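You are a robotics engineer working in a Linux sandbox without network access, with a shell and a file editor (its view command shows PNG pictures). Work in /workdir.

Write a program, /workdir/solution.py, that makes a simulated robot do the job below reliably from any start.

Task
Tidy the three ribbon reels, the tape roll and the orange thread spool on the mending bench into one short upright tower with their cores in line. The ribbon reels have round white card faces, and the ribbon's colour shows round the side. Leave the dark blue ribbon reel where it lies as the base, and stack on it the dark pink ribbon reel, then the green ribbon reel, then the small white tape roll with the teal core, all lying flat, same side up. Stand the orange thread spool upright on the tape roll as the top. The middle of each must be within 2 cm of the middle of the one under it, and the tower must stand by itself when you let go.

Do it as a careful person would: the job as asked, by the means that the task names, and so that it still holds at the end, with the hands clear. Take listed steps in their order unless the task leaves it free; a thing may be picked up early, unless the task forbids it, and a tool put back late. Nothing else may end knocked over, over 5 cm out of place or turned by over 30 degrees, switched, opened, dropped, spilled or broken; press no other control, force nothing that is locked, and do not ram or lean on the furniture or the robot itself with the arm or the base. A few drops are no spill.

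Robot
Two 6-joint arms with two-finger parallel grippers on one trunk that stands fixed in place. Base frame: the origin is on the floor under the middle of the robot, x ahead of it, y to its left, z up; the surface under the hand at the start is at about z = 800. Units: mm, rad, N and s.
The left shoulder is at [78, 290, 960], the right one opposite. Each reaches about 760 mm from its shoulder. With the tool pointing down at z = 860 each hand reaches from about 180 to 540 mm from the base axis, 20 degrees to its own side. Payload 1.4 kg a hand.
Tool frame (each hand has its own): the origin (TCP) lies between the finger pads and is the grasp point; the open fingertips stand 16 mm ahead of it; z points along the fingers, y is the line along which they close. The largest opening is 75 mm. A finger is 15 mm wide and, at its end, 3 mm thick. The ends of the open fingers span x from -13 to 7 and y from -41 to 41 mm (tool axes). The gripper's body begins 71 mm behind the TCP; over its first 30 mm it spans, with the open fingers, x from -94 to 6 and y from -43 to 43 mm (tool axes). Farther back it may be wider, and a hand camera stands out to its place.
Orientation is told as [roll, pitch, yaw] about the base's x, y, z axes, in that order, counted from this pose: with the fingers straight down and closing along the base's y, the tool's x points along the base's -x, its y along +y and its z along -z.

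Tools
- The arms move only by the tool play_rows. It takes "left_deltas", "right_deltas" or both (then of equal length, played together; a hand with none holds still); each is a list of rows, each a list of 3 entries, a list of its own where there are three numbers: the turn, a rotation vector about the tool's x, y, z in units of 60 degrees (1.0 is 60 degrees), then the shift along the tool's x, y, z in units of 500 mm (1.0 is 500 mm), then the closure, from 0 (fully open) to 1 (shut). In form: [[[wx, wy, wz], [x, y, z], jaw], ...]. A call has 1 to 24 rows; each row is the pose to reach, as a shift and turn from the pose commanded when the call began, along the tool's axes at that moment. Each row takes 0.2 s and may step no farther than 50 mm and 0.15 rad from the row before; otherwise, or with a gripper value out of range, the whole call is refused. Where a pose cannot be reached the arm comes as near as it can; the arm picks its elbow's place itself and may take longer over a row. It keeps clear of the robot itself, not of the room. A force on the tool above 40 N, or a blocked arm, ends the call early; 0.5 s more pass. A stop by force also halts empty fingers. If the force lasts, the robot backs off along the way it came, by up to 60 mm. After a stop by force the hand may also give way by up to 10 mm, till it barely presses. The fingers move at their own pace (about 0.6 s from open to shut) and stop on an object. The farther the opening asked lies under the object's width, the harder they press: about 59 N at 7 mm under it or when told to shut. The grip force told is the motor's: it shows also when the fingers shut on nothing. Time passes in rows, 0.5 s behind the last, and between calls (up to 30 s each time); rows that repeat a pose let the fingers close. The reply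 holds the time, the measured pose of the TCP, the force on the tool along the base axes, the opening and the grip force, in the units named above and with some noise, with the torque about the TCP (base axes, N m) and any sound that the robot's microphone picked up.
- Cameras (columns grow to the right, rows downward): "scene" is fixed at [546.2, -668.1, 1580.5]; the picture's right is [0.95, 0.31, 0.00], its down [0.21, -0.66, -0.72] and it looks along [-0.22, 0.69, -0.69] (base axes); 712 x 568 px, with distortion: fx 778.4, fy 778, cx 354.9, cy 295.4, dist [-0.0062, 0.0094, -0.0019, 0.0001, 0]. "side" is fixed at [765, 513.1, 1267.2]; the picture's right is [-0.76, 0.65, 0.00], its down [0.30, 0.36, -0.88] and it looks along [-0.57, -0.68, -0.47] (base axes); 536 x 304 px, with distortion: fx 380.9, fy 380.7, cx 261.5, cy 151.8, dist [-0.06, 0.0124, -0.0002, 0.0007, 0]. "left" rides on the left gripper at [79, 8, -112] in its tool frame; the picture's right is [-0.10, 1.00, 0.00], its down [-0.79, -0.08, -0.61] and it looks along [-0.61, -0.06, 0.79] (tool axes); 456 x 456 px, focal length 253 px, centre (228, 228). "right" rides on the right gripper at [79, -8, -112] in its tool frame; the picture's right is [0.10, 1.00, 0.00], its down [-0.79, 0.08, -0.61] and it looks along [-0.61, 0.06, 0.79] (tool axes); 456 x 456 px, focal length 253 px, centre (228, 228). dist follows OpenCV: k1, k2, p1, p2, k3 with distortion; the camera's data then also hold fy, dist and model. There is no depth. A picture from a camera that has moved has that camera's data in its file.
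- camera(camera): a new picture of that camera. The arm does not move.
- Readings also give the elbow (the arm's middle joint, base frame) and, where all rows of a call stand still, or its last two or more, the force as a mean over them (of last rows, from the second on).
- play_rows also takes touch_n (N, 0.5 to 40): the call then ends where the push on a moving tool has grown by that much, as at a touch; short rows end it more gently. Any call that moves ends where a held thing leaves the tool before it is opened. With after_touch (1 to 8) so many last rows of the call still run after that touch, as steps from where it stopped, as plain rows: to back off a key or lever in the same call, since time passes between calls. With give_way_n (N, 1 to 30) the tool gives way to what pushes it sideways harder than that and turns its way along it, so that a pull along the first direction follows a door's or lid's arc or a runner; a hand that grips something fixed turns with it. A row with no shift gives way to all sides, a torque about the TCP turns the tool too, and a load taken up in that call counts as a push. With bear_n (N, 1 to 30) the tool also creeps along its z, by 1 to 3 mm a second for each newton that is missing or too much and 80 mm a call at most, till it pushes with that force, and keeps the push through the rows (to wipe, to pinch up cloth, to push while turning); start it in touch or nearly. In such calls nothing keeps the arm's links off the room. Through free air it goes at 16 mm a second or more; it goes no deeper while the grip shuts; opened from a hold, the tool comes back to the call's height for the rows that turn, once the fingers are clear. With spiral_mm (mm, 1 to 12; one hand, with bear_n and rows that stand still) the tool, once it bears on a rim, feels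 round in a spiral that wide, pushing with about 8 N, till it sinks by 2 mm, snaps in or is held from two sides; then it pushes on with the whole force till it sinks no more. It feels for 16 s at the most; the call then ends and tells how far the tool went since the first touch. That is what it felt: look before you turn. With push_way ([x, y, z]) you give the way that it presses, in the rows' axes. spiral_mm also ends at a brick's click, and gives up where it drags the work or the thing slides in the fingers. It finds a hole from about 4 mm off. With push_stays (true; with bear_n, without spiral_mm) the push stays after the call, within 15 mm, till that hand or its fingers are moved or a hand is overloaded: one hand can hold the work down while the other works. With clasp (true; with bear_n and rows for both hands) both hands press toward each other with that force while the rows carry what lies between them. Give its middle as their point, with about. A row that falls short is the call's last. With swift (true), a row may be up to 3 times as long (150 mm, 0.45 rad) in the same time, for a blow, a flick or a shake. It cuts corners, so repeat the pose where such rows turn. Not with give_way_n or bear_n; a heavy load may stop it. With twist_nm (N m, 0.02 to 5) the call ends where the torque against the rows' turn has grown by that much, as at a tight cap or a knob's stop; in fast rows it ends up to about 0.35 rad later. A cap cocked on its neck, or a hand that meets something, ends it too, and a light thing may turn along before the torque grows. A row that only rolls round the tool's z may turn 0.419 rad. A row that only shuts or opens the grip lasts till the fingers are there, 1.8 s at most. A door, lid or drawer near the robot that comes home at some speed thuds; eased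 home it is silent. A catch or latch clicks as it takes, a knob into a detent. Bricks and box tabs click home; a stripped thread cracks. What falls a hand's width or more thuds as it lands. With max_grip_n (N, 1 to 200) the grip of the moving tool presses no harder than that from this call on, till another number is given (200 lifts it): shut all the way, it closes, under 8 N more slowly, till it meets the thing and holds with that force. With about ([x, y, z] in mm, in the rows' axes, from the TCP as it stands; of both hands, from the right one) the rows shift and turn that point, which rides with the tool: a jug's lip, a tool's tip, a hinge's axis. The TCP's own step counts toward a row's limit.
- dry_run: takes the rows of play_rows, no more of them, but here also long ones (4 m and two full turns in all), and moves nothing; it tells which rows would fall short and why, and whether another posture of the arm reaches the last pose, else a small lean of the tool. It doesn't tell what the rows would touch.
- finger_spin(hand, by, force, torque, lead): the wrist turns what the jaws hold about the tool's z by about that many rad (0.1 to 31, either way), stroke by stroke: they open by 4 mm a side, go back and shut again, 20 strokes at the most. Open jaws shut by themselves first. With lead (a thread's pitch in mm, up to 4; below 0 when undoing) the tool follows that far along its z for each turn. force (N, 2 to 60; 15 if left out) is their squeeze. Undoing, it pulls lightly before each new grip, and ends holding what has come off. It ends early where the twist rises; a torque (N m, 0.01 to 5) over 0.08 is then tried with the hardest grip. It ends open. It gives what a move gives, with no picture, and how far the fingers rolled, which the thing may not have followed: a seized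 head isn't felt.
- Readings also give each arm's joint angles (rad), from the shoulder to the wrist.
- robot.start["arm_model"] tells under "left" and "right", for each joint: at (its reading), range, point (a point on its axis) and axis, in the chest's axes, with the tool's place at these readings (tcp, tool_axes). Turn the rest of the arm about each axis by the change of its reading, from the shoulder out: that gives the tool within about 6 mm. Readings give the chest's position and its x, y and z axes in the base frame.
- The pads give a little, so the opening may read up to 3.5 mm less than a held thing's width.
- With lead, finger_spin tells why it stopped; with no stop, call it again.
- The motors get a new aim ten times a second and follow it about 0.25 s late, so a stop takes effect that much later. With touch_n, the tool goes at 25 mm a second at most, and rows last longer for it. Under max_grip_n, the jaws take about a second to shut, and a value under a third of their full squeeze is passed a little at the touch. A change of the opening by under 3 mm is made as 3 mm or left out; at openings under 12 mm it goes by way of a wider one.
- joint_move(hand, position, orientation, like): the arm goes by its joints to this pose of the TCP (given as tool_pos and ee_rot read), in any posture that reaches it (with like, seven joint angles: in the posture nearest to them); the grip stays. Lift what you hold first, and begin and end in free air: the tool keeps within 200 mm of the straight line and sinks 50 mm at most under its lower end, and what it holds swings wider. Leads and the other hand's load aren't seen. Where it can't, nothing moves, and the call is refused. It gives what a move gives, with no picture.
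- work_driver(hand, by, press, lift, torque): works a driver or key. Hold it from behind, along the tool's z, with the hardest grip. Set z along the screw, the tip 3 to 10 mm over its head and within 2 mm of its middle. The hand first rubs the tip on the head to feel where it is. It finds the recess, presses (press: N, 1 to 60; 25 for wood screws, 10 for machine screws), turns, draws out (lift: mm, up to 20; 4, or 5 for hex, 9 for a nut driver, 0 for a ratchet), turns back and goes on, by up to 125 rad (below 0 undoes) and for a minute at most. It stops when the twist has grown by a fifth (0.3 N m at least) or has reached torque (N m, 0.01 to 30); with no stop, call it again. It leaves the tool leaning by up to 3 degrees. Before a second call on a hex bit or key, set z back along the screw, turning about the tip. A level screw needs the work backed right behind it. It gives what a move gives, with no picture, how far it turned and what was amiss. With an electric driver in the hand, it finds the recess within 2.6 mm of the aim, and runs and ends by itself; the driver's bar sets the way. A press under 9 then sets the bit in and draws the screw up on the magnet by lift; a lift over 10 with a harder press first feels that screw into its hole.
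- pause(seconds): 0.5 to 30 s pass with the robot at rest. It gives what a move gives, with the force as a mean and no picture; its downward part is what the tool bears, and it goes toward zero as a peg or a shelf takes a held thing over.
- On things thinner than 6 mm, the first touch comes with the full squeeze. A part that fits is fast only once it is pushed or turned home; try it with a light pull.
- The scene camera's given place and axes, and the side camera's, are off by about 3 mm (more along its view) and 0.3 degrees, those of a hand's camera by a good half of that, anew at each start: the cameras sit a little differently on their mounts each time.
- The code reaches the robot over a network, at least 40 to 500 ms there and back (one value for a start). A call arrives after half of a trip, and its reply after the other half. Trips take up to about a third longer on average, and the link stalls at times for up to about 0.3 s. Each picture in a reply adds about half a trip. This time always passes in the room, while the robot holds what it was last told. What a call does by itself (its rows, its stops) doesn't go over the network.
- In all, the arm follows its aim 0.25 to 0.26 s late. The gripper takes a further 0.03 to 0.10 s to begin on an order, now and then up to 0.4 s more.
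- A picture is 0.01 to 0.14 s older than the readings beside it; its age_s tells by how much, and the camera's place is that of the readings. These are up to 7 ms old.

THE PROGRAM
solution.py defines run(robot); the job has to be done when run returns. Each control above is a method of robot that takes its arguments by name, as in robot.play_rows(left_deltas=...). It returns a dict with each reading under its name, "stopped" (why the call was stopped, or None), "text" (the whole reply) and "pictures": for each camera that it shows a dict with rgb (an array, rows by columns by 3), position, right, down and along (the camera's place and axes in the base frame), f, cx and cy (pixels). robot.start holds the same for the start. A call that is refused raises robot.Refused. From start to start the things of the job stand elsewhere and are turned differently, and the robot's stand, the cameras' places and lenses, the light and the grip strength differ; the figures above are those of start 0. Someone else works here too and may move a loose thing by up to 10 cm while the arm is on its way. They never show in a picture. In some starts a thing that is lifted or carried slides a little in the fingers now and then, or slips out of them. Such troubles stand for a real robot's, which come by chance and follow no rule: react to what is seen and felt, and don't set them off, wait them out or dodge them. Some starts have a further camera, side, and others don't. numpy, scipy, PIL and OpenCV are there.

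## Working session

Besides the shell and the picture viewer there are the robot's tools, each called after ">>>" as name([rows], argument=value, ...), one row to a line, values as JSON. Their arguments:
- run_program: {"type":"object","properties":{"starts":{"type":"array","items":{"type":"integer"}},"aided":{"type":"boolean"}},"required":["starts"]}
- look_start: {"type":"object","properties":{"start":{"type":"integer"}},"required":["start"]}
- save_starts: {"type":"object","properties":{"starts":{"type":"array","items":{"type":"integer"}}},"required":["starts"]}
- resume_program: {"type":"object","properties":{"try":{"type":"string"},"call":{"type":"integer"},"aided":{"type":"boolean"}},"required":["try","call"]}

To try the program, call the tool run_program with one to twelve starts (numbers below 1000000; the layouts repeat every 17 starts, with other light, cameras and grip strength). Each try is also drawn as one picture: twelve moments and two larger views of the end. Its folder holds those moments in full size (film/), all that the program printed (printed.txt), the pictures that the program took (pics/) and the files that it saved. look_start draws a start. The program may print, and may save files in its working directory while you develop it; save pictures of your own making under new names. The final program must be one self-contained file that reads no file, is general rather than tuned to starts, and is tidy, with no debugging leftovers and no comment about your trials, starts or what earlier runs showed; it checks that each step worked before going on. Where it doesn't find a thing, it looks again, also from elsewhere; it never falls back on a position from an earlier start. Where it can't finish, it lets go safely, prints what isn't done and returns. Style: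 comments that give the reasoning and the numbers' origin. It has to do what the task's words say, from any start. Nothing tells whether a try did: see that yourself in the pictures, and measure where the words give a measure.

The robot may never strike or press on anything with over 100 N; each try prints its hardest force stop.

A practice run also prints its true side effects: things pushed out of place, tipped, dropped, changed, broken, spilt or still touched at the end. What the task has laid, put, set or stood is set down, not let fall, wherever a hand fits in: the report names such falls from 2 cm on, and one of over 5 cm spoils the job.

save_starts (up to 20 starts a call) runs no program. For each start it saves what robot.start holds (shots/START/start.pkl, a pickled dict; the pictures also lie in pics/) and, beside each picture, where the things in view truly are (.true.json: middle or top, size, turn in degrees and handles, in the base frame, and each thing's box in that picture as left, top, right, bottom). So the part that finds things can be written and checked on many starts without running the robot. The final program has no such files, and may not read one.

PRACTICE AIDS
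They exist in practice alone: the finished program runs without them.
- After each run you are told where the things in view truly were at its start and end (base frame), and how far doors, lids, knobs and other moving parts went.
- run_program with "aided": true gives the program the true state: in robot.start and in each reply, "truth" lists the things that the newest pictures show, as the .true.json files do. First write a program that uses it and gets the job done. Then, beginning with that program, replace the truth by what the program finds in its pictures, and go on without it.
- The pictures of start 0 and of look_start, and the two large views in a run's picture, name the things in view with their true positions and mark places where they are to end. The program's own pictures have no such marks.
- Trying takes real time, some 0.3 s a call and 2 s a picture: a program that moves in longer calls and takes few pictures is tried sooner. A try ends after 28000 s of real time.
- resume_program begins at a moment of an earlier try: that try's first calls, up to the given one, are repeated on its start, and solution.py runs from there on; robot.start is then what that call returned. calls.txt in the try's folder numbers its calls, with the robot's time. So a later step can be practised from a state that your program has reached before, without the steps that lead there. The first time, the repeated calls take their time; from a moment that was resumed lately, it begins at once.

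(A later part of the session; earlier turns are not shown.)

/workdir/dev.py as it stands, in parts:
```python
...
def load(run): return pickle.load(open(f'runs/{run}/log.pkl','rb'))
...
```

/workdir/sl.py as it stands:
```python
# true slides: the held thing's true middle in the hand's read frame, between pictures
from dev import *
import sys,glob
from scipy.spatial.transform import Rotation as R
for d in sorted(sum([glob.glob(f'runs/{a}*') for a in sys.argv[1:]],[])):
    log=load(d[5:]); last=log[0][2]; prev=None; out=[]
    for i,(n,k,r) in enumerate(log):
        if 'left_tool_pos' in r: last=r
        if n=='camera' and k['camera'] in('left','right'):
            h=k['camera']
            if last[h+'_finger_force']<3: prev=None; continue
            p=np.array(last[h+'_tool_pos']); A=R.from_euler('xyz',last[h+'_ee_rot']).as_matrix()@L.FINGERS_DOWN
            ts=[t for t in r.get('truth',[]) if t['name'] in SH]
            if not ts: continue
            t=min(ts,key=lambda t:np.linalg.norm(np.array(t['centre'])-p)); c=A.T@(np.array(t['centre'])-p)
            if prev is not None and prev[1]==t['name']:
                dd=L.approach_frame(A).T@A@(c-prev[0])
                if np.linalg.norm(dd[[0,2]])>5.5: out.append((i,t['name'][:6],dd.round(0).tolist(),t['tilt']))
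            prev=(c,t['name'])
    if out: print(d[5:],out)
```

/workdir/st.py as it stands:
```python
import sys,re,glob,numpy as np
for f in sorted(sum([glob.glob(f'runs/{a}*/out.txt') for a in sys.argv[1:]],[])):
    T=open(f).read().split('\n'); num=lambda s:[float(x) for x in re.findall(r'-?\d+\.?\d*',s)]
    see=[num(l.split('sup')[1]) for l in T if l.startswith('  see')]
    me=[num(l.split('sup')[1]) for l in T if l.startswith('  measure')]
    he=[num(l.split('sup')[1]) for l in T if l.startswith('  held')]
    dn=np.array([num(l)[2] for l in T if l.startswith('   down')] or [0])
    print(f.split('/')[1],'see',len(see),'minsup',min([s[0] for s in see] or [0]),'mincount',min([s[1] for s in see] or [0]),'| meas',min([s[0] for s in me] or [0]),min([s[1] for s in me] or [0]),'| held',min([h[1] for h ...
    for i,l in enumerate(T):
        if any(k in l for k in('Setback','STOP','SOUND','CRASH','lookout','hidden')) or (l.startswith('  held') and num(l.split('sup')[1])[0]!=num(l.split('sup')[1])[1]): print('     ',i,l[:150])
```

>>> run_program(starts=[52,54,55,60,63,64,1001,2002,3003,4004,5005,6006], aided=true)

```text
start 52: the program ran to its end; ended at 201 s after 104 calls; force stops 0; side effects: none; picture: runs/010_start52/film.png
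truly, at the start (base frame, mm): ribbon reel middle [417.0, -60.0, 812.0], turned -178.0 degrees; ribbon reel middle [526.0, -7.0, 812.0], turned -34.0 degrees; ribbon reel middle [430.0, 237.0, 812.0], turned 155.0 degrees; surgical tape roll middle [550.0, 154.0, 806.0], turned -13.0 degrees; thread spool middle [692.0, -112.0, 825.0], turned -136.0 degrees
truly, at the end (base frame, mm): ribbon reel middle [522.0, -10.0, 836.0], turned 169.0 degrees; ribbon reel middle [526.0, -7.0, 812.0], turned -34.0 degrees; ribbon reel middle [519.0, -8.0, 860.0], turned 131.0 degrees; surgical tape roll middle [520.0, -8.0, 878.0], turned -30.0 degrees; thread spool middle [519.0, -9.0, 910.0], turned -116.0 degrees; tailor chalk middle [643.0, 429.0, 803.0], turned 110.0 degrees
truly, parts that move: sewing machine power switch turns from 0 (shut) to 36 (open) degrees: -0 at the start, -0 to -0 on the way, -0 at the end; sewing speed dial turns from 0 (shut) to 120 (open) degrees: 60 at the start, 60 to 60 on the way, 60 at the end; sewing start button slides from 0 (shut) to 3 (open) mm: -0 at the start, -0 to -0 on the way, -0 at the end; mending chest top right drawer slides from 0 (shut) to 384 (open) mm: 0 at the start, 0 to 0 on the way, 0 at the end; eyelet press plunger slides from 0 (shut) to 29 (open) mm: -0 at the start, -0 to -0 on the way, -0 at the end; sewing machine handwheel turns from 0 (shut) to 360 (open) degrees: 0 at the start, 0 to 0 on the way, 0 at the end; presser foot slides from 0 (shut) to 26 (open) mm: 0.1 at the start, 0.1 to 0.1 on the way, 0.1 at the end
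 ': [518, -15, 824], 'green': [515, -14, 848], 'tape ': [516, -14, 872], 'spool': [514, -17, 885]} []
The tower stands.

start 54: the program ran to its end; ended at 263 s after 136 calls; force stops 0; side effects: none; picture: runs/010_start54/film.png
truly, at the start (base frame, mm): ribbon reel middle [478.0, -200.0, 812.0], turned -176.0 degrees; ribbon reel middle [572.0, -49.0, 812.0], turned 157.0 degrees; ribbon reel middle [404.0, 167.0, 812.0], turned -64.0 degrees; surgical tape roll middle [646.0, 143.0, 806.0], turned -111.0 degrees; thread spool middle [594.0, -191.0, 825.0], turned -143.0 degrees
truly, at the end (base frame, mm): ribbon reel middle [570.0, -51.0, 836.0], turned -154.0 degrees; ribbon reel middle [572.0, -49.0, 812.0], turned 157.0 degrees; ribbon reel middle [567.0, -53.0, 860.0], turned -92.0 degrees; surgical tape roll middle [568.0, -54.0, 878.0], turned -131.0 degrees; thread spool middle [569.0, -56.0, 910.0], turned -119.0 degrees; leather tag middle [630.0, -340.0, 802.0], turned 87.0 degrees; notions chest top left drawer middle [520.0, -528.0, 634.0], slid to 0.0 (shut 0.0, open 384.0); cloth patch middle [656.0, 303.0, 801.0], its own corners [[720.0, 234.0, 801.0], [723.0, 362.0, 802.0], [596.0, 370.0, 803.0], [593.0, 242.0, 802.0]], 100% lying open; tailor chalk middle [685.0, 429.0, 803.0], turned 110.0 degrees; empty bobbin middle [650.0, -260.0, 806.0], turned 90.0 degrees; eyelet press plunger middle [730.0, -440.0, 984.0], slid to -0.0 (shut 0.0, open 29.0)
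truly, parts that move: mending chest top right drawer slides from 0 (shut) to 384 (open) mm: 0 at the start, 0 to 0 on the way, 0 at the end; sewing machine power switch turns from 0 (shut) to 36 (open) degrees: -0 at the start, -0 to -0 on the way, -0 at the end; sewing speed dial turns from 0 (shut) to 120 (open) degrees: 60 at the start, 60 to 60 on the way, 60 at the end; eyelet press plunger slides from 0 (shut) to 29 (open) mm: -0 at the start, -0 to -0 on the way, -0 at the end; sewing machine handwheel turns from 0 (shut) to 360 (open) degrees: 0 at the start, 0 to 0 on the way, 0 at the end; bobbin winder lever turns from 0 (shut) to 36 (open) degrees: -0 at the start, -0 to -0 on the way, -0 at the end; notions chest top left drawer slides from 0 (shut) to 384 (open) mm: 0 at the start, 0 to 0 on the way, 0 at the end; sewing start button slides from 0 (shut) to 3 (open) mm: -0 at the start, -0 to -0 on the way, -0 at the end
 ': [576, -56, 824], 'green': [574, -55, 848], 'tape ': [576, -56, 872], 'spool': [573, -56, 885]} []
The tower stands.

start 55: the program ran to its end; ended at 170 s after 105 calls; force stops 0; side effects: none; picture: runs/010_start55/film.png
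truly, at the start (base frame, mm): ribbon reel middle [329.0, -105.0, 812.0], turned -136.0 degrees; ribbon reel middle [458.0, 48.0, 812.0], turned -177.0 degrees; ribbon reel middle [463.0, 258.0, 812.0], turned -133.0 degrees; surgical tape roll middle [557.0, 199.0, 806.0], turned 94.0 degrees; thread spool middle [454.0, -145.0, 825.0], turned -150.0 degrees; sewing speed dial middle [672.0, -145.0, 1010.0], turned to 60.0 degrees (shut 0.0, open 120.0); empty bobbin middle [600.0, -260.0, 806.0], turned 90.0 degrees; sewing machine power switch middle [671.0, -145.0, 882.0], turned to -0.0 degrees (shut 0.0, open 36.0); sewing start button middle [695.0, 140.0, 970.0], slid to -0.0 (shut 0.0, open 3.0); cloth patch middle [606.0, 303.0, 801.0], its own corners [[670.0, 234.0, 801.0], [673.0, 362.0, 802.0], [546.0, 370.0, 803.0], [543.0, 242.0, 802.0]], 100% lying open; leather tag middle [580.0, -340.0, 802.0], turned 87.0 degrees; empty bobbin middle [650.0, -260.0, 806.0], turned 90.0 degrees; bobbin winder lever middle [747.0, -165.0, 1090.0], turned to -0.0 degrees (shut 0.0, open 36.0); sewing machine handwheel middle [750.0, -212.0, 1020.0], turned to 0.0 degrees (shut 0.0, open 360.0)
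truly, at the end (base frame, mm): ribbon reel middle [457.0, 49.0, 836.0], turned -112.0 degrees; ribbon reel middle [458.0, 48.0, 812.0], turned -177.0 degrees; ribbon reel middle [456.0, 50.0, 860.0], turned -159.0 degrees; surgical tape roll middle [456.0, 49.0, 878.0], turned 74.0 degrees; thread spool middle [456.0, 48.0, 910.0], turned -130.0 degrees; leather tag middle [580.0, -340.0, 802.0], turned 87.0 degrees; cloth patch middle [606.0, 303.0, 801.0], its own corners [[670.0, 234.0, 801.0], [673.0, 362.0, 802.0], [546.0, 370.0, 803.0], [543.0, 242.0, 802.0]], 100% lying open; eyelet press plunger middle [680.0, -440.0, 984.0], slid to -0.0 (shut 0.0, open 29.0); empty bobbin middle [600.0, -260.0, 806.0], turned 90.0 degrees; notions chest top left drawer middle [470.0, -528.0, 634.0], slid to 0.0 (shut 0.0, open 384.0); tailor chalk middle [647.0, 429.0, 803.0], turned 110.0 degrees; leather tag middle [665.0, -340.0, 802.0], turned 96.0 degrees; empty bobbin middle [650.0, -260.0, 806.0], turned 90.0 degrees
truly, parts that move: sewing speed dial turns from 0 (shut) to 120 (open) degrees: 60 at the start, 60 to 60 on the way, 60 at the end; sewing machine power switch turns from 0 (shut) to 36 (open) degrees: -0 at the start, -0 to -0 on the way, -0 at the end; sewing start button slides from 0 (shut) to 3 (open) mm: -0 at the start, -0 to -0 on the way, -0 at the end; bobbin winder lever turns from 0 (shut) to 36 (open) degrees: -0 at the start, -0 to -0 on the way, -0 at the end; sewing machine handwheel turns from 0 (shut) to 360 (open) degrees: 0 at the start, 0 to 0 on the way, 0 at the end; presser foot slides from 0 (shut) to 26 (open) mm: 0.1 at the start, 0.1 to 0.1 on the way, 0.1 at the end; eyelet press plunger slides from 0 (shut) to 29 (open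) mm: -0 at the start, -0 to -0 on the way, -0 at the end; bobbin winder turns from 0 (shut) to 360 (open) degrees: 0 at the start, 0 to 0 on the way, 0 at the end
pink ': [452, 44, 824], 'green': [450, 45, 848], 'tape ': [451, 44, 872], 'spool': [451, 42, 885]} []
The tower stands.

start 60: the program ran to its end; ended at 255 s after 160 calls; force stops 0; side effects: none; picture: runs/010_start60/film.png
truly, at the start (base frame, mm): ribbon reel middle [356.0, -114.0, 812.0], turned -119.0 degrees; ribbon reel middle [517.0, 123.0, 812.0], turned 173.0 degrees; ribbon reel middle [385.0, 182.0, 812.0], turned -43.0 degrees; surgical tape roll middle [606.0, 140.0, 806.0], turned -177.0 degrees; thread spool middle [540.0, 41.0, 825.0], turned -137.0 degrees; sewing start button middle [695.0, 190.0, 970.0], slid to -0.0 (shut 0.0, open 3.0); empty bobbin middle [600.0, -210.0, 806.0], turned 90.0 degrees; sewing speed dial middle [672.0, -95.0, 1010.0], turned to 60.0 degrees (shut 0.0, open 120.0); cloth patch middle [606.0, 353.0, 801.0], its own corners [[670.0, 284.0, 801.0], [672.0, 412.0, 802.0], [546.0, 420.0, 803.0], [543.0, 292.0, 802.0]], 100% lying open; wound bobbin middle [692.0, 190.0, 852.0], turned 90.0 degrees; leather tag middle [580.0, -290.0, 802.0], turned 87.0 degrees; sewing machine power switch middle [671.0, -95.0, 882.0], turned to -0.0 degrees (shut 0.0, open 36.0)
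truly, at the end (base frame, mm): ribbon reel middle [517.0, 129.0, 836.0], turned -86.0 degrees; ribbon reel middle [517.0, 123.0, 812.0], turned 173.0 degrees; ribbon reel middle [517.0, 129.0, 860.0], turned -64.0 degrees; surgical tape roll middle [517.0, 129.0, 878.0], turned 158.0 degrees; thread spool middle [518.0, 128.0, 910.0], turned -139.0 degrees; cloth patch middle [606.0, 353.0, 801.0], its own corners [[670.0, 284.0, 801.0], [672.0, 412.0, 802.0], [546.0, 420.0, 803.0], [543.0, 292.0, 802.0]], 100% lying open; leather tag middle [580.0, -290.0, 802.0], turned 87.0 degrees; notions chest top left drawer middle [470.0, -478.0, 634.0], slid to 0.0 (shut 0.0, open 384.0); eyelet press plunger middle [680.0, -390.0, 984.0], slid to -0.0 (shut 0.0, open 29.0); empty bobbin middle [600.0, -210.0, 806.0], turned 90.0 degrees; leather tag middle [665.0, -290.0, 802.0], turned 96.0 degrees
truly, parts that move: sewing start button slides from 0 (shut) to 3 (open) mm: -0 at the start, -0 to -0 on the way, -0 at the end; sewing speed dial turns from 0 (shut) to 120 (open) degrees: 60 at the start, 60 to 60 on the way, 60 at the end; sewing machine power switch turns from 0 (shut) to 36 (open) degrees: -0 at the start, -0 to -0 on the way, -0 at the end; notions chest top left drawer slides from 0 (shut) to 384 (open) mm: 0 at the start, 0 to 0 on the way, 0 at the end; eyelet press plunger slides from 0 (shut) to 29 (open) mm: -0 at the start, -0 to -0 on the way, -0 at the end; presser foot slides from 0 (shut) to 26 (open) mm: 0.1 at the start, 0.1 to 0.1 on the way, 0.1 at the end; bobbin winder turns from 0 (shut) to 360 (open) degrees: 0 at the start, 0 to 0 on the way, 0 at the end; sewing machine handwheel turns from 0 (shut) to 360 (open) degrees: 0 at the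 start, 0 to 0 on the way, 0 at the end
 ': [517, 122, 824], 'green': [519, 123, 848], 'tape ': [519, 124, 872], 'spool': [517, 123, 885]} []
The tower stands.

start 63: the program ran to its end; ended at 188 s after 106 calls; force stops 0; side effects: none; picture: runs/010_start63/film.png
truly, at the start (base frame, mm): ribbon reel middle [473.0, -102.0, 812.0], turned -61.0 degrees; ribbon reel middle [644.0, 38.0, 812.0], turned 88.0 degrees; ribbon reel middle [457.0, 182.0, 812.0], turned 24.0 degrees; surgical tape roll middle [706.0, 221.0, 806.0], turned -131.0 degrees; thread spool middle [625.0, -36.0, 825.0], turned -155.0 degrees
truly, at the end (base frame, mm): ribbon reel middle [646.0, 38.0, 836.0], turned -42.0 degrees; ribbon reel middle [644.0, 38.0, 812.0], turned 88.0 degrees; ribbon reel middle [643.0, 37.0, 860.0], turned 15.0 degrees; surgical tape roll middle [645.0, 37.0, 878.0], turned -159.0 degrees; thread spool middle [649.0, 41.0, 910.0], turned -151.0 degrees; notions chest top left drawer middle [570.0, -478.0, 634.0], slid to 0.0 (shut 0.0, open 384.0)
truly, parts that move: notions chest top left drawer slides from 0 (shut) to 384 (open) mm: 0 at the start, 0 to 0 on the way, 0 at the end; sewing machine power switch turns from 0 (shut) to 36 (open) degrees: -0 at the start, -0 to -0 on the way, -0 at the end; sewing speed dial turns from 0 (shut) to 120 (open) degrees: 60 at the start, 60 to 60 on the way, 60 at the end; sewing machine handwheel turns from 0 (shut) to 360 (open) degrees: 0 at the start, 0 to 0 on the way, 0 at the end; sewing start button slides from 0 (shut) to 3 (open) mm: -0 at the start, -0 to -0 on the way, -0 at the end; bobbin winder lever turns from 0 (shut) to 36 (open) degrees: -0 at the start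, -0 to -0 on the way, -0 at the end; presser foot slides from 0 (shut) to 26 (open) mm: 0.1 at the start, 0.1 to 0.1 on the way, 0.1 at the end; bobbin winder turns from 0 (shut) to 360 (open) degrees: 0 at the start, 0 to 0 on the way, 0 at the end
pink ': [645, 40, 824], 'green': [646, 41, 848], 'tape ': [648, 42, 872], 'spool': [650, 44, 885]} []
The tower stands.

start 64: the program ran to its end; ended at 362 s after 192 calls; force stops 0; side effects: none; picture: runs/010_start64/film.png
truly, at the start (base frame, mm): ribbon reel middle [537.0, -41.0, 812.0], turned -145.0 degrees; ribbon reel middle [641.0, 12.0, 812.0], turned -74.0 degrees; ribbon reel middle [438.0, 113.0, 812.0], turned 175.0 degrees; surgical tape roll middle [629.0, 94.0, 806.0], turned 173.0 degrees; thread spool middle [668.0, -109.0, 825.0], turned 162.0 degrees; sewing speed dial middle [722.0, -145.0, 1010.0], turned to 60.0 degrees (shut 0.0, open 120.0); empty bobbin middle [650.0, -260.0, 806.0], turned 90.0 degrees; leather tag middle [630.0, -340.0, 802.0], turned 87.0 degrees; sewing machine power switch middle [720.0, -145.0, 882.0], turned to -0.0 degrees (shut 0.0, open 36.0)
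truly, at the end (base frame, mm): ribbon reel middle [641.0, 12.0, 836.0], turned -145.0 degrees; ribbon reel middle [641.0, 12.0, 812.0], turned -73.0 degrees; ribbon reel middle [641.0, 12.0, 860.0], turned 146.0 degrees; surgical tape roll middle [640.0, 10.0, 878.0], turned 174.0 degrees; thread spool middle [642.0, 12.0, 910.0], turned -167.0 degrees; leather tag middle [630.0, -340.0, 802.0], turned 87.0 degrees; notions chest top left drawer middle [520.0, -529.0, 634.0], slid to 0.0 (shut 0.0, open 384.0); cloth patch middle [656.0, 303.0, 801.0], its own corners [[720.0, 234.0, 801.0], [723.0, 362.0, 802.0], [596.0, 370.0, 803.0], [593.0, 242.0, 802.0]], 100% lying open; empty bobbin middle [650.0, -260.0, 806.0], turned 90.0 degrees; eyelet press plunger middle [730.0, -440.0, 984.0], slid to -0.0 (shut 0.0, open 29.0)
truly, parts that move: sewing speed dial turns from 0 (shut) to 120 (open) degrees: 60 at the start, 60 to 60 on the way, 60 at the end; sewing machine power switch turns from 0 (shut) to 36 (open) degrees: -0 at the start, -0 to -0 on the way, -0 at the end; eyelet press plunger slides from 0 (shut) to 29 (open) mm: -0 at the start, -0 to -0 on the way, -0 at the end; sewing start button slides from 0 (shut) to 3 (open) mm: -0 at the start, -0 to -0 on the way, -0 at the end; sewing machine handwheel turns from 0 (shut) to 360 (open) degrees: 0 at the start, 0 to 0 on the way, 0 at the end; presser foot slides from 0 (shut) to 26 (open) mm: 0.1 at the start, 0.1 to 0.1 on the way, 0.1 at the end; bobbin winder lever turns from 0 (shut) to 36 (open) degrees: -0 at the start, -0 to -0 on the way, -0 at the end; bobbin winder turns from 0 (shut) to 360 (open) degrees: 0 at the start, 0 to 0 on the way, 0 at the end
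, 'pink ': [635, 7, 824], 'green': [635, 10, 848], 'tape ': [635, 9, 872], 'spool': [636, 7, 885]} []
The tower stands.

start 1001: the program ran to its end; ended at 220 s after 124 calls; force stops 0; side effects: none; picture: runs/010_start1001/film.png
truly, at the start (base frame, mm): ribbon reel middle [456.0, -71.0, 812.0], turned -90.0 degrees; ribbon reel middle [570.0, -42.0, 812.0], turned 74.0 degrees; ribbon reel middle [379.0, 162.0, 812.0], turned 97.0 degrees; surgical tape roll middle [588.0, 181.0, 806.0], turned 9.0 degrees; thread spool middle [441.0, -203.0, 825.0], turned -68.0 degrees
truly, at the end (base frame, mm): ribbon reel middle [569.0, -44.0, 836.0], turned -93.0 degrees; ribbon reel middle [570.0, -42.0, 812.0], turned 74.0 degrees; ribbon reel middle [566.0, -47.0, 860.0], turned 68.0 degrees; surgical tape roll middle [567.0, -49.0, 878.0], turned -12.0 degrees; thread spool middle [568.0, -49.0, 910.0], turned -55.0 degrees; tailor chalk middle [625.0, 379.0, 803.0], turned 110.0 degrees; leather tag middle [680.0, -390.0, 802.0], turned 87.0 degrees
truly, parts that move: mending chest top right drawer slides from 0 (shut) to 384 (open) mm: 0 at the start, 0 to 0 on the way, 0 at the end; sewing machine power switch turns from 0 (shut) to 36 (open) degrees: -0 at the start, -0 to -0 on the way, -0 at the end; sewing speed dial turns from 0 (shut) to 120 (open) degrees: 60 at the start, 60 to 60 on the way, 60 at the end; sewing machine handwheel turns from 0 (shut) to 360 (open) degrees: 0 at the start, 0 to 0 on the way, 0 at the end; presser foot slides from 0 (shut) to 26 (open) mm: 0.1 at the start, 0.1 to 0.1 on the way, 0.1 at the end; sewing start button slides from 0 (shut) to 3 (open) mm: -0 at the start, -0 to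 -0 on the way, -0 at the end; eyelet press plunger slides from 0 (shut) to 29 (open) mm: -0 at the start, -0 to -0 on the way, -0 at the end; bobbin winder turns from 0 (shut) to 360 (open) degrees: 0 at the start, 0 to 0 on the way, 0 at the end
 ': [569, -45, 824], 'green': [566, -44, 848], 'tape ': [567, -46, 872], 'spool': [568, -46, 885]} []
The tower stands.

start 2002: the program ran to its end; ended at 220 s after 120 calls; force stops 0; side effects: none; picture: runs/010_start2002/film.png
truly, at the start (base frame, mm): ribbon reel middle [537.0, -41.0, 812.0], turned -145.0 degrees; ribbon reel middle [641.0, 12.0, 812.0], turned -74.0 degrees; ribbon reel middle [438.0, 113.0, 812.0], turned 175.0 degrees; surgical tape roll middle [629.0, 94.0, 806.0], turned 173.0 degrees; thread spool middle [668.0, -109.0, 825.0], turned 162.0 degrees
truly, at the end (base frame, mm): ribbon reel middle [641.0, 12.0, 836.0], turned -144.0 degrees; ribbon reel middle [641.0, 12.0, 812.0], turned -73.0 degrees; ribbon reel middle [640.0, 11.0, 860.0], turned 146.0 degrees; surgical tape roll middle [640.0, 9.0, 878.0], turned -173.0 degrees; thread spool middle [645.0, 11.0, 910.0], turned -168.0 degrees; leather tag middle [630.0, -340.0, 802.0], turned 87.0 degrees; mending chest top right drawer middle [520.0, 528.0, 634.0], slid to 0.0 (shut 0.0, open 384.0); cloth patch middle [656.0, 303.0, 801.0], its own corners [[720.0, 234.0, 801.0], [723.0, 362.0, 802.0], [596.0, 370.0, 803.0], [593.0, 242.0, 802.0]], 100% lying open; notions chest top left drawer middle [520.0, -529.0, 634.0], slid to 0.0 (shut 0.0, open 384.0); empty bobbin middle [650.0, -260.0, 806.0], turned 90.0 degrees; eyelet press plunger middle [730.0, -440.0, 984.0], slid to -0.0 (shut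 0.0, open 29.0)
truly, parts that move: notions chest top left drawer slides from 0 (shut) to 384 (open) mm: 0 at the start, 0 to 0 on the way, 0 at the end; eyelet press plunger slides from 0 (shut) to 29 (open) mm: -0 at the start, -0 to -0 on the way, -0 at the end; sewing machine power switch turns from 0 (shut) to 36 (open) degrees: -0 at the start, -0 to -0 on the way, -0 at the end; sewing speed dial turns from 0 (shut) to 120 (open) degrees: 60 at the start, 60 to 60 on the way, 60 at the end; sewing start button slides from 0 (shut) to 3 (open) mm: -0 at the start, -0 to -0 on the way, -0 at the end; sewing machine handwheel turns from 0 (shut) to 360 (open) degrees: 0 at the start, 0 to 0 on the way, 0 at the end; presser foot slides from 0 (shut) to 26 (open) mm: 0.1 at the start, 0.1 to 0.1 on the way, 0.1 at the end; bobbin winder turns from 0 (shut) to 360 (open) degrees: 0 at the start, 0 to 0 on the way, 0 at the end
pink ': [635, 14, 824], 'green': [633, 17, 848], 'tape ': [633, 14, 872], 'spool': [632, 12, 885]} []
The tower stands.

start 3003: the program ran to its end; ended at 187 s after 106 calls; force stops 0; side effects: none; picture: runs/010_start3003/film.png
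truly, at the start (base frame, mm): ribbon reel middle [535.0, -103.0, 812.0], turned -26.0 degrees; ribbon reel middle [542.0, -10.0, 812.0], turned 2.0 degrees; ribbon reel middle [559.0, 113.0, 812.0], turned -73.0 degrees; surgical tape roll middle [641.0, 120.0, 806.0], turned -150.0 degrees; thread spool middle [662.0, 19.0, 825.0], turned 148.0 degrees; leather tag middle [630.0, -340.0, 802.0], turned 87.0 degrees; cloth patch middle [656.0, 303.0, 801.0], its own corners [[720.0, 234.0, 801.0], [723.0, 362.0, 802.0], [596.0, 370.0, 803.0], [593.0, 242.0, 802.0]], 100% lying open
truly, at the end (base frame, mm): ribbon reel middle [541.0, -12.0, 836.0], turned -28.0 degrees; ribbon reel middle [542.0, -10.0, 812.0], turned 2.0 degrees; ribbon reel middle [538.0, -11.0, 860.0], turned -86.0 degrees; surgical tape roll middle [538.0, -11.0, 878.0], turned -175.0 degrees; thread spool middle [539.0, -11.0, 910.0], turned 132.0 degrees; leather tag middle [630.0, -340.0, 802.0], turned 87.0 degrees; notions chest top left drawer middle [520.0, -528.0, 634.0], slid to 0.0 (shut 0.0, open 384.0); cloth patch middle [656.0, 303.0, 801.0], its own corners [[720.0, 234.0, 801.0], [723.0, 362.0, 802.0], [596.0, 370.0, 803.0], [593.0, 242.0, 802.0]], 100% lying open; eyelet press plunger middle [730.0, -440.0, 984.0], slid to -0.0 (shut 0.0, open 29.0); empty bobbin middle [650.0, -260.0, 806.0], turned 90.0 degrees
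truly, parts that move: mending chest top right drawer slides from 0 (shut) to 384 (open) mm: 0 at the start, 0 to 0 on the way, 0 at the end; sewing machine power switch turns from 0 (shut) to 36 (open) degrees: -0 at the start, -0 to -0 on the way, -0 at the end; sewing speed dial turns from 0 (shut) to 120 (open) degrees: 60 at the start, 60 to 60 on the way, 60 at the end; sewing machine handwheel turns from 0 (shut) to 360 (open) degrees: 0 at the start, 0 to 0 on the way, 0 at the end; eyelet press plunger slides from 0 (shut) to 29 (open) mm: -0 at the start, -0 to -0 on the way, -0 at the end; bobbin winder lever turns from 0 (shut) to 36 (open) degrees: -0 at the start, -0 to -0 on the way, -0 at the end; bobbin winder turns from 0 (shut) to 360 (open) degrees: 0 at the start, 0 to 0 on the way, 0 at the end; presser foot slides from 0 (shut) to 26 (open) mm: 0.1 at the start, 0.1 to 0.1 on the way, 0.1 at the end
], 'pink ': [540, 1, 824], 'green': [538, 1, 848], 'tape ': [539, 1, 872], 'spool': [537, 2, 885]} []
The tower stands.

start 4004: the program ran to its end; ended at 171 s after 123 calls; force stops 0; side effects: none; picture: runs/010_start4004/film.png
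truly, at the start (base frame, mm): ribbon reel middle [356.0, -114.0, 812.0], turned -119.0 degrees; ribbon reel middle [517.0, 123.0, 812.0], turned 173.0 degrees; ribbon reel middle [385.0, 182.0, 812.0], turned -43.0 degrees; surgical tape roll middle [606.0, 140.0, 806.0], turned -177.0 degrees; thread spool middle [540.0, 41.0, 825.0], turned -137.0 degrees; cloth patch middle [606.0, 353.0, 801.0], its own corners [[670.0, 284.0, 801.0], [672.0, 412.0, 802.0], [546.0, 420.0, 803.0], [543.0, 292.0, 802.0]], 100% lying open; leather tag middle [580.0, -290.0, 802.0], turned 87.0 degrees; sewing start button middle [695.0, 190.0, 970.0], slid to -0.0 (shut 0.0, open 3.0); eyelet press plunger middle [680.0, -390.0, 984.0], slid to -0.0 (shut 0.0, open 29.0); wound bobbin middle [692.0, 190.0, 852.0], turned 90.0 degrees; notions chest top left drawer middle [470.0, -478.0, 634.0], slid to 0.0 (shut 0.0, open 384.0); empty bobbin middle [600.0, -210.0, 806.0], turned 90.0 degrees
truly, at the end (base frame, mm): ribbon reel middle [515.0, 124.0, 836.0], turned -86.0 degrees; ribbon reel middle [517.0, 123.0, 812.0], turned 173.0 degrees; ribbon reel middle [512.0, 127.0, 860.0], turned -45.0 degrees; surgical tape roll middle [511.0, 128.0, 878.0], turned 177.0 degrees; thread spool middle [511.0, 129.0, 910.0], turned -123.0 degrees; cloth patch middle [606.0, 353.0, 801.0], its own corners [[670.0, 284.0, 801.0], [672.0, 412.0, 802.0], [546.0, 420.0, 803.0], [543.0, 292.0, 802.0]], 100% lying open; leather tag middle [580.0, -290.0, 802.0], turned 87.0 degrees; notions chest top left drawer middle [470.0, -478.0, 634.0], slid to 0.0 (shut 0.0, open 384.0); eyelet press plunger middle [680.0, -390.0, 984.0], slid to -0.0 (shut 0.0, open 29.0); empty bobbin middle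 [600.0, -210.0, 806.0], turned 90.0 degrees; leather tag middle [665.0, -290.0, 802.0], turned 96.0 degrees
truly, parts that move: sewing start button slides from 0 (shut) to 3 (open) mm: -0 at the start, -0 to -0 on the way, -0 at the end; eyelet press plunger slides from 0 (shut) to 29 (open) mm: -0 at the start, -0 to -0 on the way, -0 at the end; notions chest top left drawer slides from 0 (shut) to 384 (open) mm: 0 at the start, 0 to 0 on the way, 0 at the end; presser foot slides from 0 (shut) to 26 (open) mm: 0.1 at the start, 0.1 to 0.1 on the way, 0.1 at the end; sewing machine power switch turns from 0 (shut) to 36 (open) degrees: -0 at the start, -0 to -0 on the way, -0 at the end; sewing speed dial turns from 0 (shut) to 120 (open) degrees: 60 at the start, 60 to 60 on the way, 60 at the end; bobbin winder turns from 0 (shut) to 360 (open) degrees: 0 at the start, 0 to 0 on the way, 0 at the end; sewing machine handwheel turns from 0 (shut) to 360 (open) degrees: 0 at the start, 0 to 0 on the way, 0 at the end
 ': [513, 124, 824], 'green': [511, 125, 848], 'tape ': [511, 127, 872], 'spool': [510, 127, 885]} []
The tower stands.

start 5005: the program ran to its end; ended at 174 s after 105 calls; force stops 0; side effects: none; picture: runs/010_start5005/film.png
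truly, at the start (base frame, mm): ribbon reel middle [341.0, -122.0, 812.0], turned -106.0 degrees; ribbon reel middle [562.0, -27.0, 812.0], turned -3.0 degrees; ribbon reel middle [348.0, 192.0, 812.0], turned 133.0 degrees; surgical tape roll middle [544.0, 182.0, 806.0], turned -176.0 degrees; thread spool middle [493.0, -59.0, 825.0], turned 140.0 degrees; cloth patch middle [656.0, 303.0, 801.0], its own corners [[720.0, 234.0, 801.0], [723.0, 362.0, 802.0], [596.0, 370.0, 803.0], [593.0, 242.0, 802.0]], 100% lying open
truly, at the end (base frame, mm): ribbon reel middle [561.0, -32.0, 836.0], turned -106.0 degrees; ribbon reel middle [562.0, -27.0, 812.0], turned -3.0 degrees; ribbon reel middle [560.0, -34.0, 860.0], turned 101.0 degrees; surgical tape roll middle [562.0, -35.0, 878.0], turned 161.0 degrees; thread spool middle [564.0, -34.0, 910.0], turned 135.0 degrees; tailor chalk middle [627.0, 459.0, 803.0], turned 110.0 degrees; leather tag middle [630.0, -340.0, 802.0], turned 87.0 degrees; notions chest top left drawer middle [520.0, -528.0, 634.0], slid to 0.0 (shut 0.0, open 384.0); cloth patch middle [656.0, 303.0, 801.0], its own corners [[720.0, 234.0, 801.0], [723.0, 362.0, 802.0], [596.0, 370.0, 803.0], [593.0, 242.0, 802.0]], 100% lying open; empty bobbin middle [650.0, -260.0, 806.0], turned 90.0 degrees; eyelet press plunger middle [730.0, -440.0, 984.0], slid to -0.0 (shut 0.0, open 29.0)
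truly, parts that move: mending chest top right drawer slides from 0 (shut) to 384 (open) mm: 0 at the start, 0 to 0 on the way, 0 at the end; sewing machine power switch turns from 0 (shut) to 36 (open) degrees: -0 at the start, -0 to -0 on the way, -0 at the end; sewing speed dial turns from 0 (shut) to 120 (open) degrees: 60 at the start, 60 to 60 on the way, 60 at the end; sewing start button slides from 0 (shut) to 3 (open) mm: -0 at the start, -0 to -0 on the way, -0 at the end; presser foot slides from 0 (shut) to 26 (open) mm: 0.1 at the start, 0.1 to 0.1 on the way, 0.1 at the end; sewing machine handwheel turns from 0 (shut) to 360 (open) degrees: 0 at the start, 0 to 0 on the way, 0 at the end; eyelet press plunger slides from 0 (shut) to 29 (open) mm: -0 at the start, -0 to -0 on the way, -0 at the end; bobbin winder turns from 0 (shut) to 360 (open) degrees: 0 at the start, 0 to 0 on the way, 0 at the end
 ': [560, -33, 824], 'green': [558, -33, 848], 'tape ': [560, -33, 872], 'spool': [561, -33, 885]} []
The tower stands.

start 6006: the program ran to its end; ended at 156 s after 100 calls; force stops 0; side effects: none; picture: runs/010_start6006/film.png
truly, at the start (base frame, mm): ribbon reel middle [347.0, -151.0, 812.0], turned 95.0 degrees; ribbon reel middle [342.0, 37.0, 812.0], turned -33.0 degrees; ribbon reel middle [445.0, 153.0, 812.0], turned 98.0 degrees; surgical tape roll middle [417.0, 240.0, 806.0], turned 60.0 degrees; thread spool middle [506.0, -87.0, 825.0], turned 7.0 degrees; leather tag middle [630.0, -290.0, 802.0], turned 87.0 degrees; notions chest top left drawer middle [520.0, -478.0, 634.0], slid to 0.0 (shut 0.0, open 384.0)
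truly, at the end (base frame, mm): ribbon reel middle [341.0, 39.0, 836.0], turned 109.0 degrees; ribbon reel middle [342.0, 36.0, 812.0], turned -33.0 degrees; ribbon reel middle [340.0, 40.0, 860.0], turned 75.0 degrees; surgical tape roll middle [341.0, 41.0, 878.0], turned 30.0 degrees; thread spool middle [342.0, 42.0, 910.0], turned 41.0 degrees; tailor chalk middle [542.0, 479.0, 803.0], turned 110.0 degrees; leather tag middle [630.0, -290.0, 802.0], turned 87.0 degrees; cloth patch middle [656.0, 353.0, 801.0], its own corners [[720.0, 284.0, 801.0], [722.0, 412.0, 802.0], [596.0, 420.0, 803.0], [593.0, 292.0, 802.0]], 100% lying open; notions chest top left drawer middle [520.0, -478.0, 634.0], slid to 0.0 (shut 0.0, open 384.0); mending chest top right drawer middle [519.0, 579.0, 634.0], slid to 0.0 (shut 0.0, open 384.0); eyelet press plunger middle [730.0, -390.0, 984.0], slid to -0.0 (shut 0.0, open 29.0); empty bobbin middle [650.0, -210.0, 806.0], turned 90.0 degrees
truly, parts that move: notions chest top left drawer slides from 0 (shut) to 384 (open) mm: 0 at the start, 0 to 0 on the way, 0 at the end; eyelet press plunger slides from 0 (shut) to 29 (open) mm: -0 at the start, -0 to -0 on the way, -0 at the end; sewing machine power switch turns from 0 (shut) to 36 (open) degrees: -0 at the start, -0 to -0 on the way, -0 at the end; sewing speed dial turns from 0 (shut) to 120 (open) degrees: 60 at the start, 60 to 60 on the way, 60 at the end; sewing start button slides from 0 (shut) to 3 (open) mm: -0 at the start, -0 to -0 on the way, -0 at the end; presser foot slides from 0 (shut) to 26 (open) mm: 0.1 at the start, 0.1 to 0.1 on the way, 0.1 at the end; mending chest top right drawer slides from 0 (shut) to 384 (open) mm: 0 at the start, 0 to 0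 on the way, 0 at the end; sewing machine handwheel turns from 0 (shut) to 360 (open) degrees: 0 at the start, 0 to 0 on the way, 0 at the end
pink ': [335, 33, 824], 'green': [334, 33, 848], 'tape ': [335, 35, 872], 'spool': [335, 33, 885]} []
The tower stands.
```

```bash
cd /workdir && python3 st.py 010 | cut -c1-150; python3 sl.py 010; grep -c 'side' runs/010*/out.txt | tr '\n' ' '; python3 - <<'E'
from dev import *
import glob
print([(d[9:], 'side' in load(d[5:])[0][2]['pictures']) for d in sorted(glob.glob('runs/010*'))])
E
```

```text
010_start1001 see 29 minsup 60.0 mincount 50.0 | meas 98.0 40.0 | held 80.0 | down -1.8 4.2 | The tower stands.
010_start2002 see 28 minsup 72.0 mincount 49.0 | meas 67.0 35.0 | held 61.0 | down 0.5 4.7 | The tower stands.
      121   held off [-5.9  0.1 -2.5] lean [ 0. -0.  0.] sup 36 73 62 w 29.3
010_start3003 see 27 minsup 56.0 mincount 24.0 | meas 86.0 48.0 | held 51.0 | down -1.3 2.2 | The tower stands.
      119   held off [-0.3  0.4 -3.7] lean [ 1.4  2.2 -0. ] sup 55 73 51 w 29.2
      127   held off [ 1.6 -1.2  4.3] lean [-0.1 -0.1  0. ] sup 69 83 58 w 29.2
010_start4004 see 31 minsup 85.0 mincount 34.0 | meas 94.0 23.0 | held 83.0 | down -1.7 1.9 | The tower stands.
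010_start5005 see 22 minsup 88.0 mincount 43.0 | meas 83.0 12.0 | held 81.0 | down -0.9 2.5 | The tower stands.
      19   held off [ 0.4  0.6 -1.1] lean [ 0.3  0.1 -0. ] sup 77 90 92 w 63.2
      80   held off [-0.2  0.1 -2. ] lean [-0.1 -0.2  0. ] sup 32 81 56 w 40.0
      104   held off [-4.1 -2.5 -0.9] lean [-0.2  0.3  0. ] sup 51 89 62 w 28.0
      106   held off [ -1.   -0.1 -18.1] lean [ 0.1 -0.   0. ] sup 32 88 60 w 28.0
010_start52 see 24 minsup 74.0 mincount 41.0 | meas 95.0 47.0 | held 79.0 | down -2.0 1.3 | The tower stands.
      107   held off [ 0.7  0.3 -3.9] lean [ 0.  -0.3  0. ] sup 67 82 70 w 28.8
010_start54 see 31 minsup 40.0 mincount 32.0 | meas 90.0 43.0 | held 76.0 | down -2.3 1.3 | The tower stands.
      44   hidden ['spool']
      119 Setback: the spool is not where it was
010_start55 see 25 minsup 90.0 mincount 23.0 | meas 92.0 17.0 | held 85.0 | down -0.1 1.2 | The tower stands.
010_start60 see 38 minsup 79.0 mincount 10.0 | meas 86.0 43.0 | held 75.0 | down -1.7 3.5 | The tower stands.
      93 Setback: the pink reel is not where it was
      125 Setback: the spool has been moved
      178   held off [-1.9 -1.7 -2.6] lean [ 0.4 -0.7  0. ] sup 58 90 62 w 28.1
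010_start6006 see 24 minsup 89.0 mincount 33.0 | meas 96.0 13.0 | held 82.0 | down -1.1 1.1 | The tower stands.
010_start63 see 26 minsup 75.0 mincount 58.0 | meas 79.0 42.0 | held 68.0 | down -0.2 1.2 | The tower stands.
      114   held off [-5.3 -2.9  1.9] lean [ 0.4 -0.6  0. ] sup 62 76 61 w 28.1
      116   held off [ 0.3  0.2 -2. ] lean [-0.3 -0.   0. ] sup 48 77 67 w 28.1
010_start64 see 45 minsup 52.0 mincount 37.0 | meas 68.0 36.0 | held 61.0 | down -1.0 4.0 | The tower stands.
      86 Setback: the green reel is not where it was
      129 Setback: the tape roll is not where it was
      158 Setback: the tape roll is not in the fingers
      212   held off [-5.5 -2.5  2.3] lean [-0.   0.1  0. ] sup 49 73 62 w 28.5
010_start5005 [(43, 'ribbon', [4.0, 7.0, 5.0], 1), (94, 'thread', [0.0, 3.0, -18.0], 1)]
010_start55 [(19, 'ribbon', [6.0, -7.0, 2.0], 1)]
010_start64 [(83, 'surgic', [-6.0, -2.0, -4.0], 2)]
runs/010_start1001/out.txt:4 runs/010_start2002/out.txt:0 runs/010_start3003/out.txt:0 runs/010_start4004/out.txt:0 runs/010_start5005/out.txt:2 runs/010_start52/out.txt:0 runs/010_start54/out.txt:2 runs/010_start55/out.txt:0 runs/010_start60/out.txt:5 runs/010_start6006/out.txt:0 runs/010_start63/out.txt:0 runs/010_start64/out.txt:3 [('start1001', True), ('start2002', True), ('start3003', True), ('start4004', True), ('start5005', True), ('start52', True), ('start54', True), ('start55', True), ('start60', True), ('start6006', True), ('start63', True), ('start64', True)]
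```

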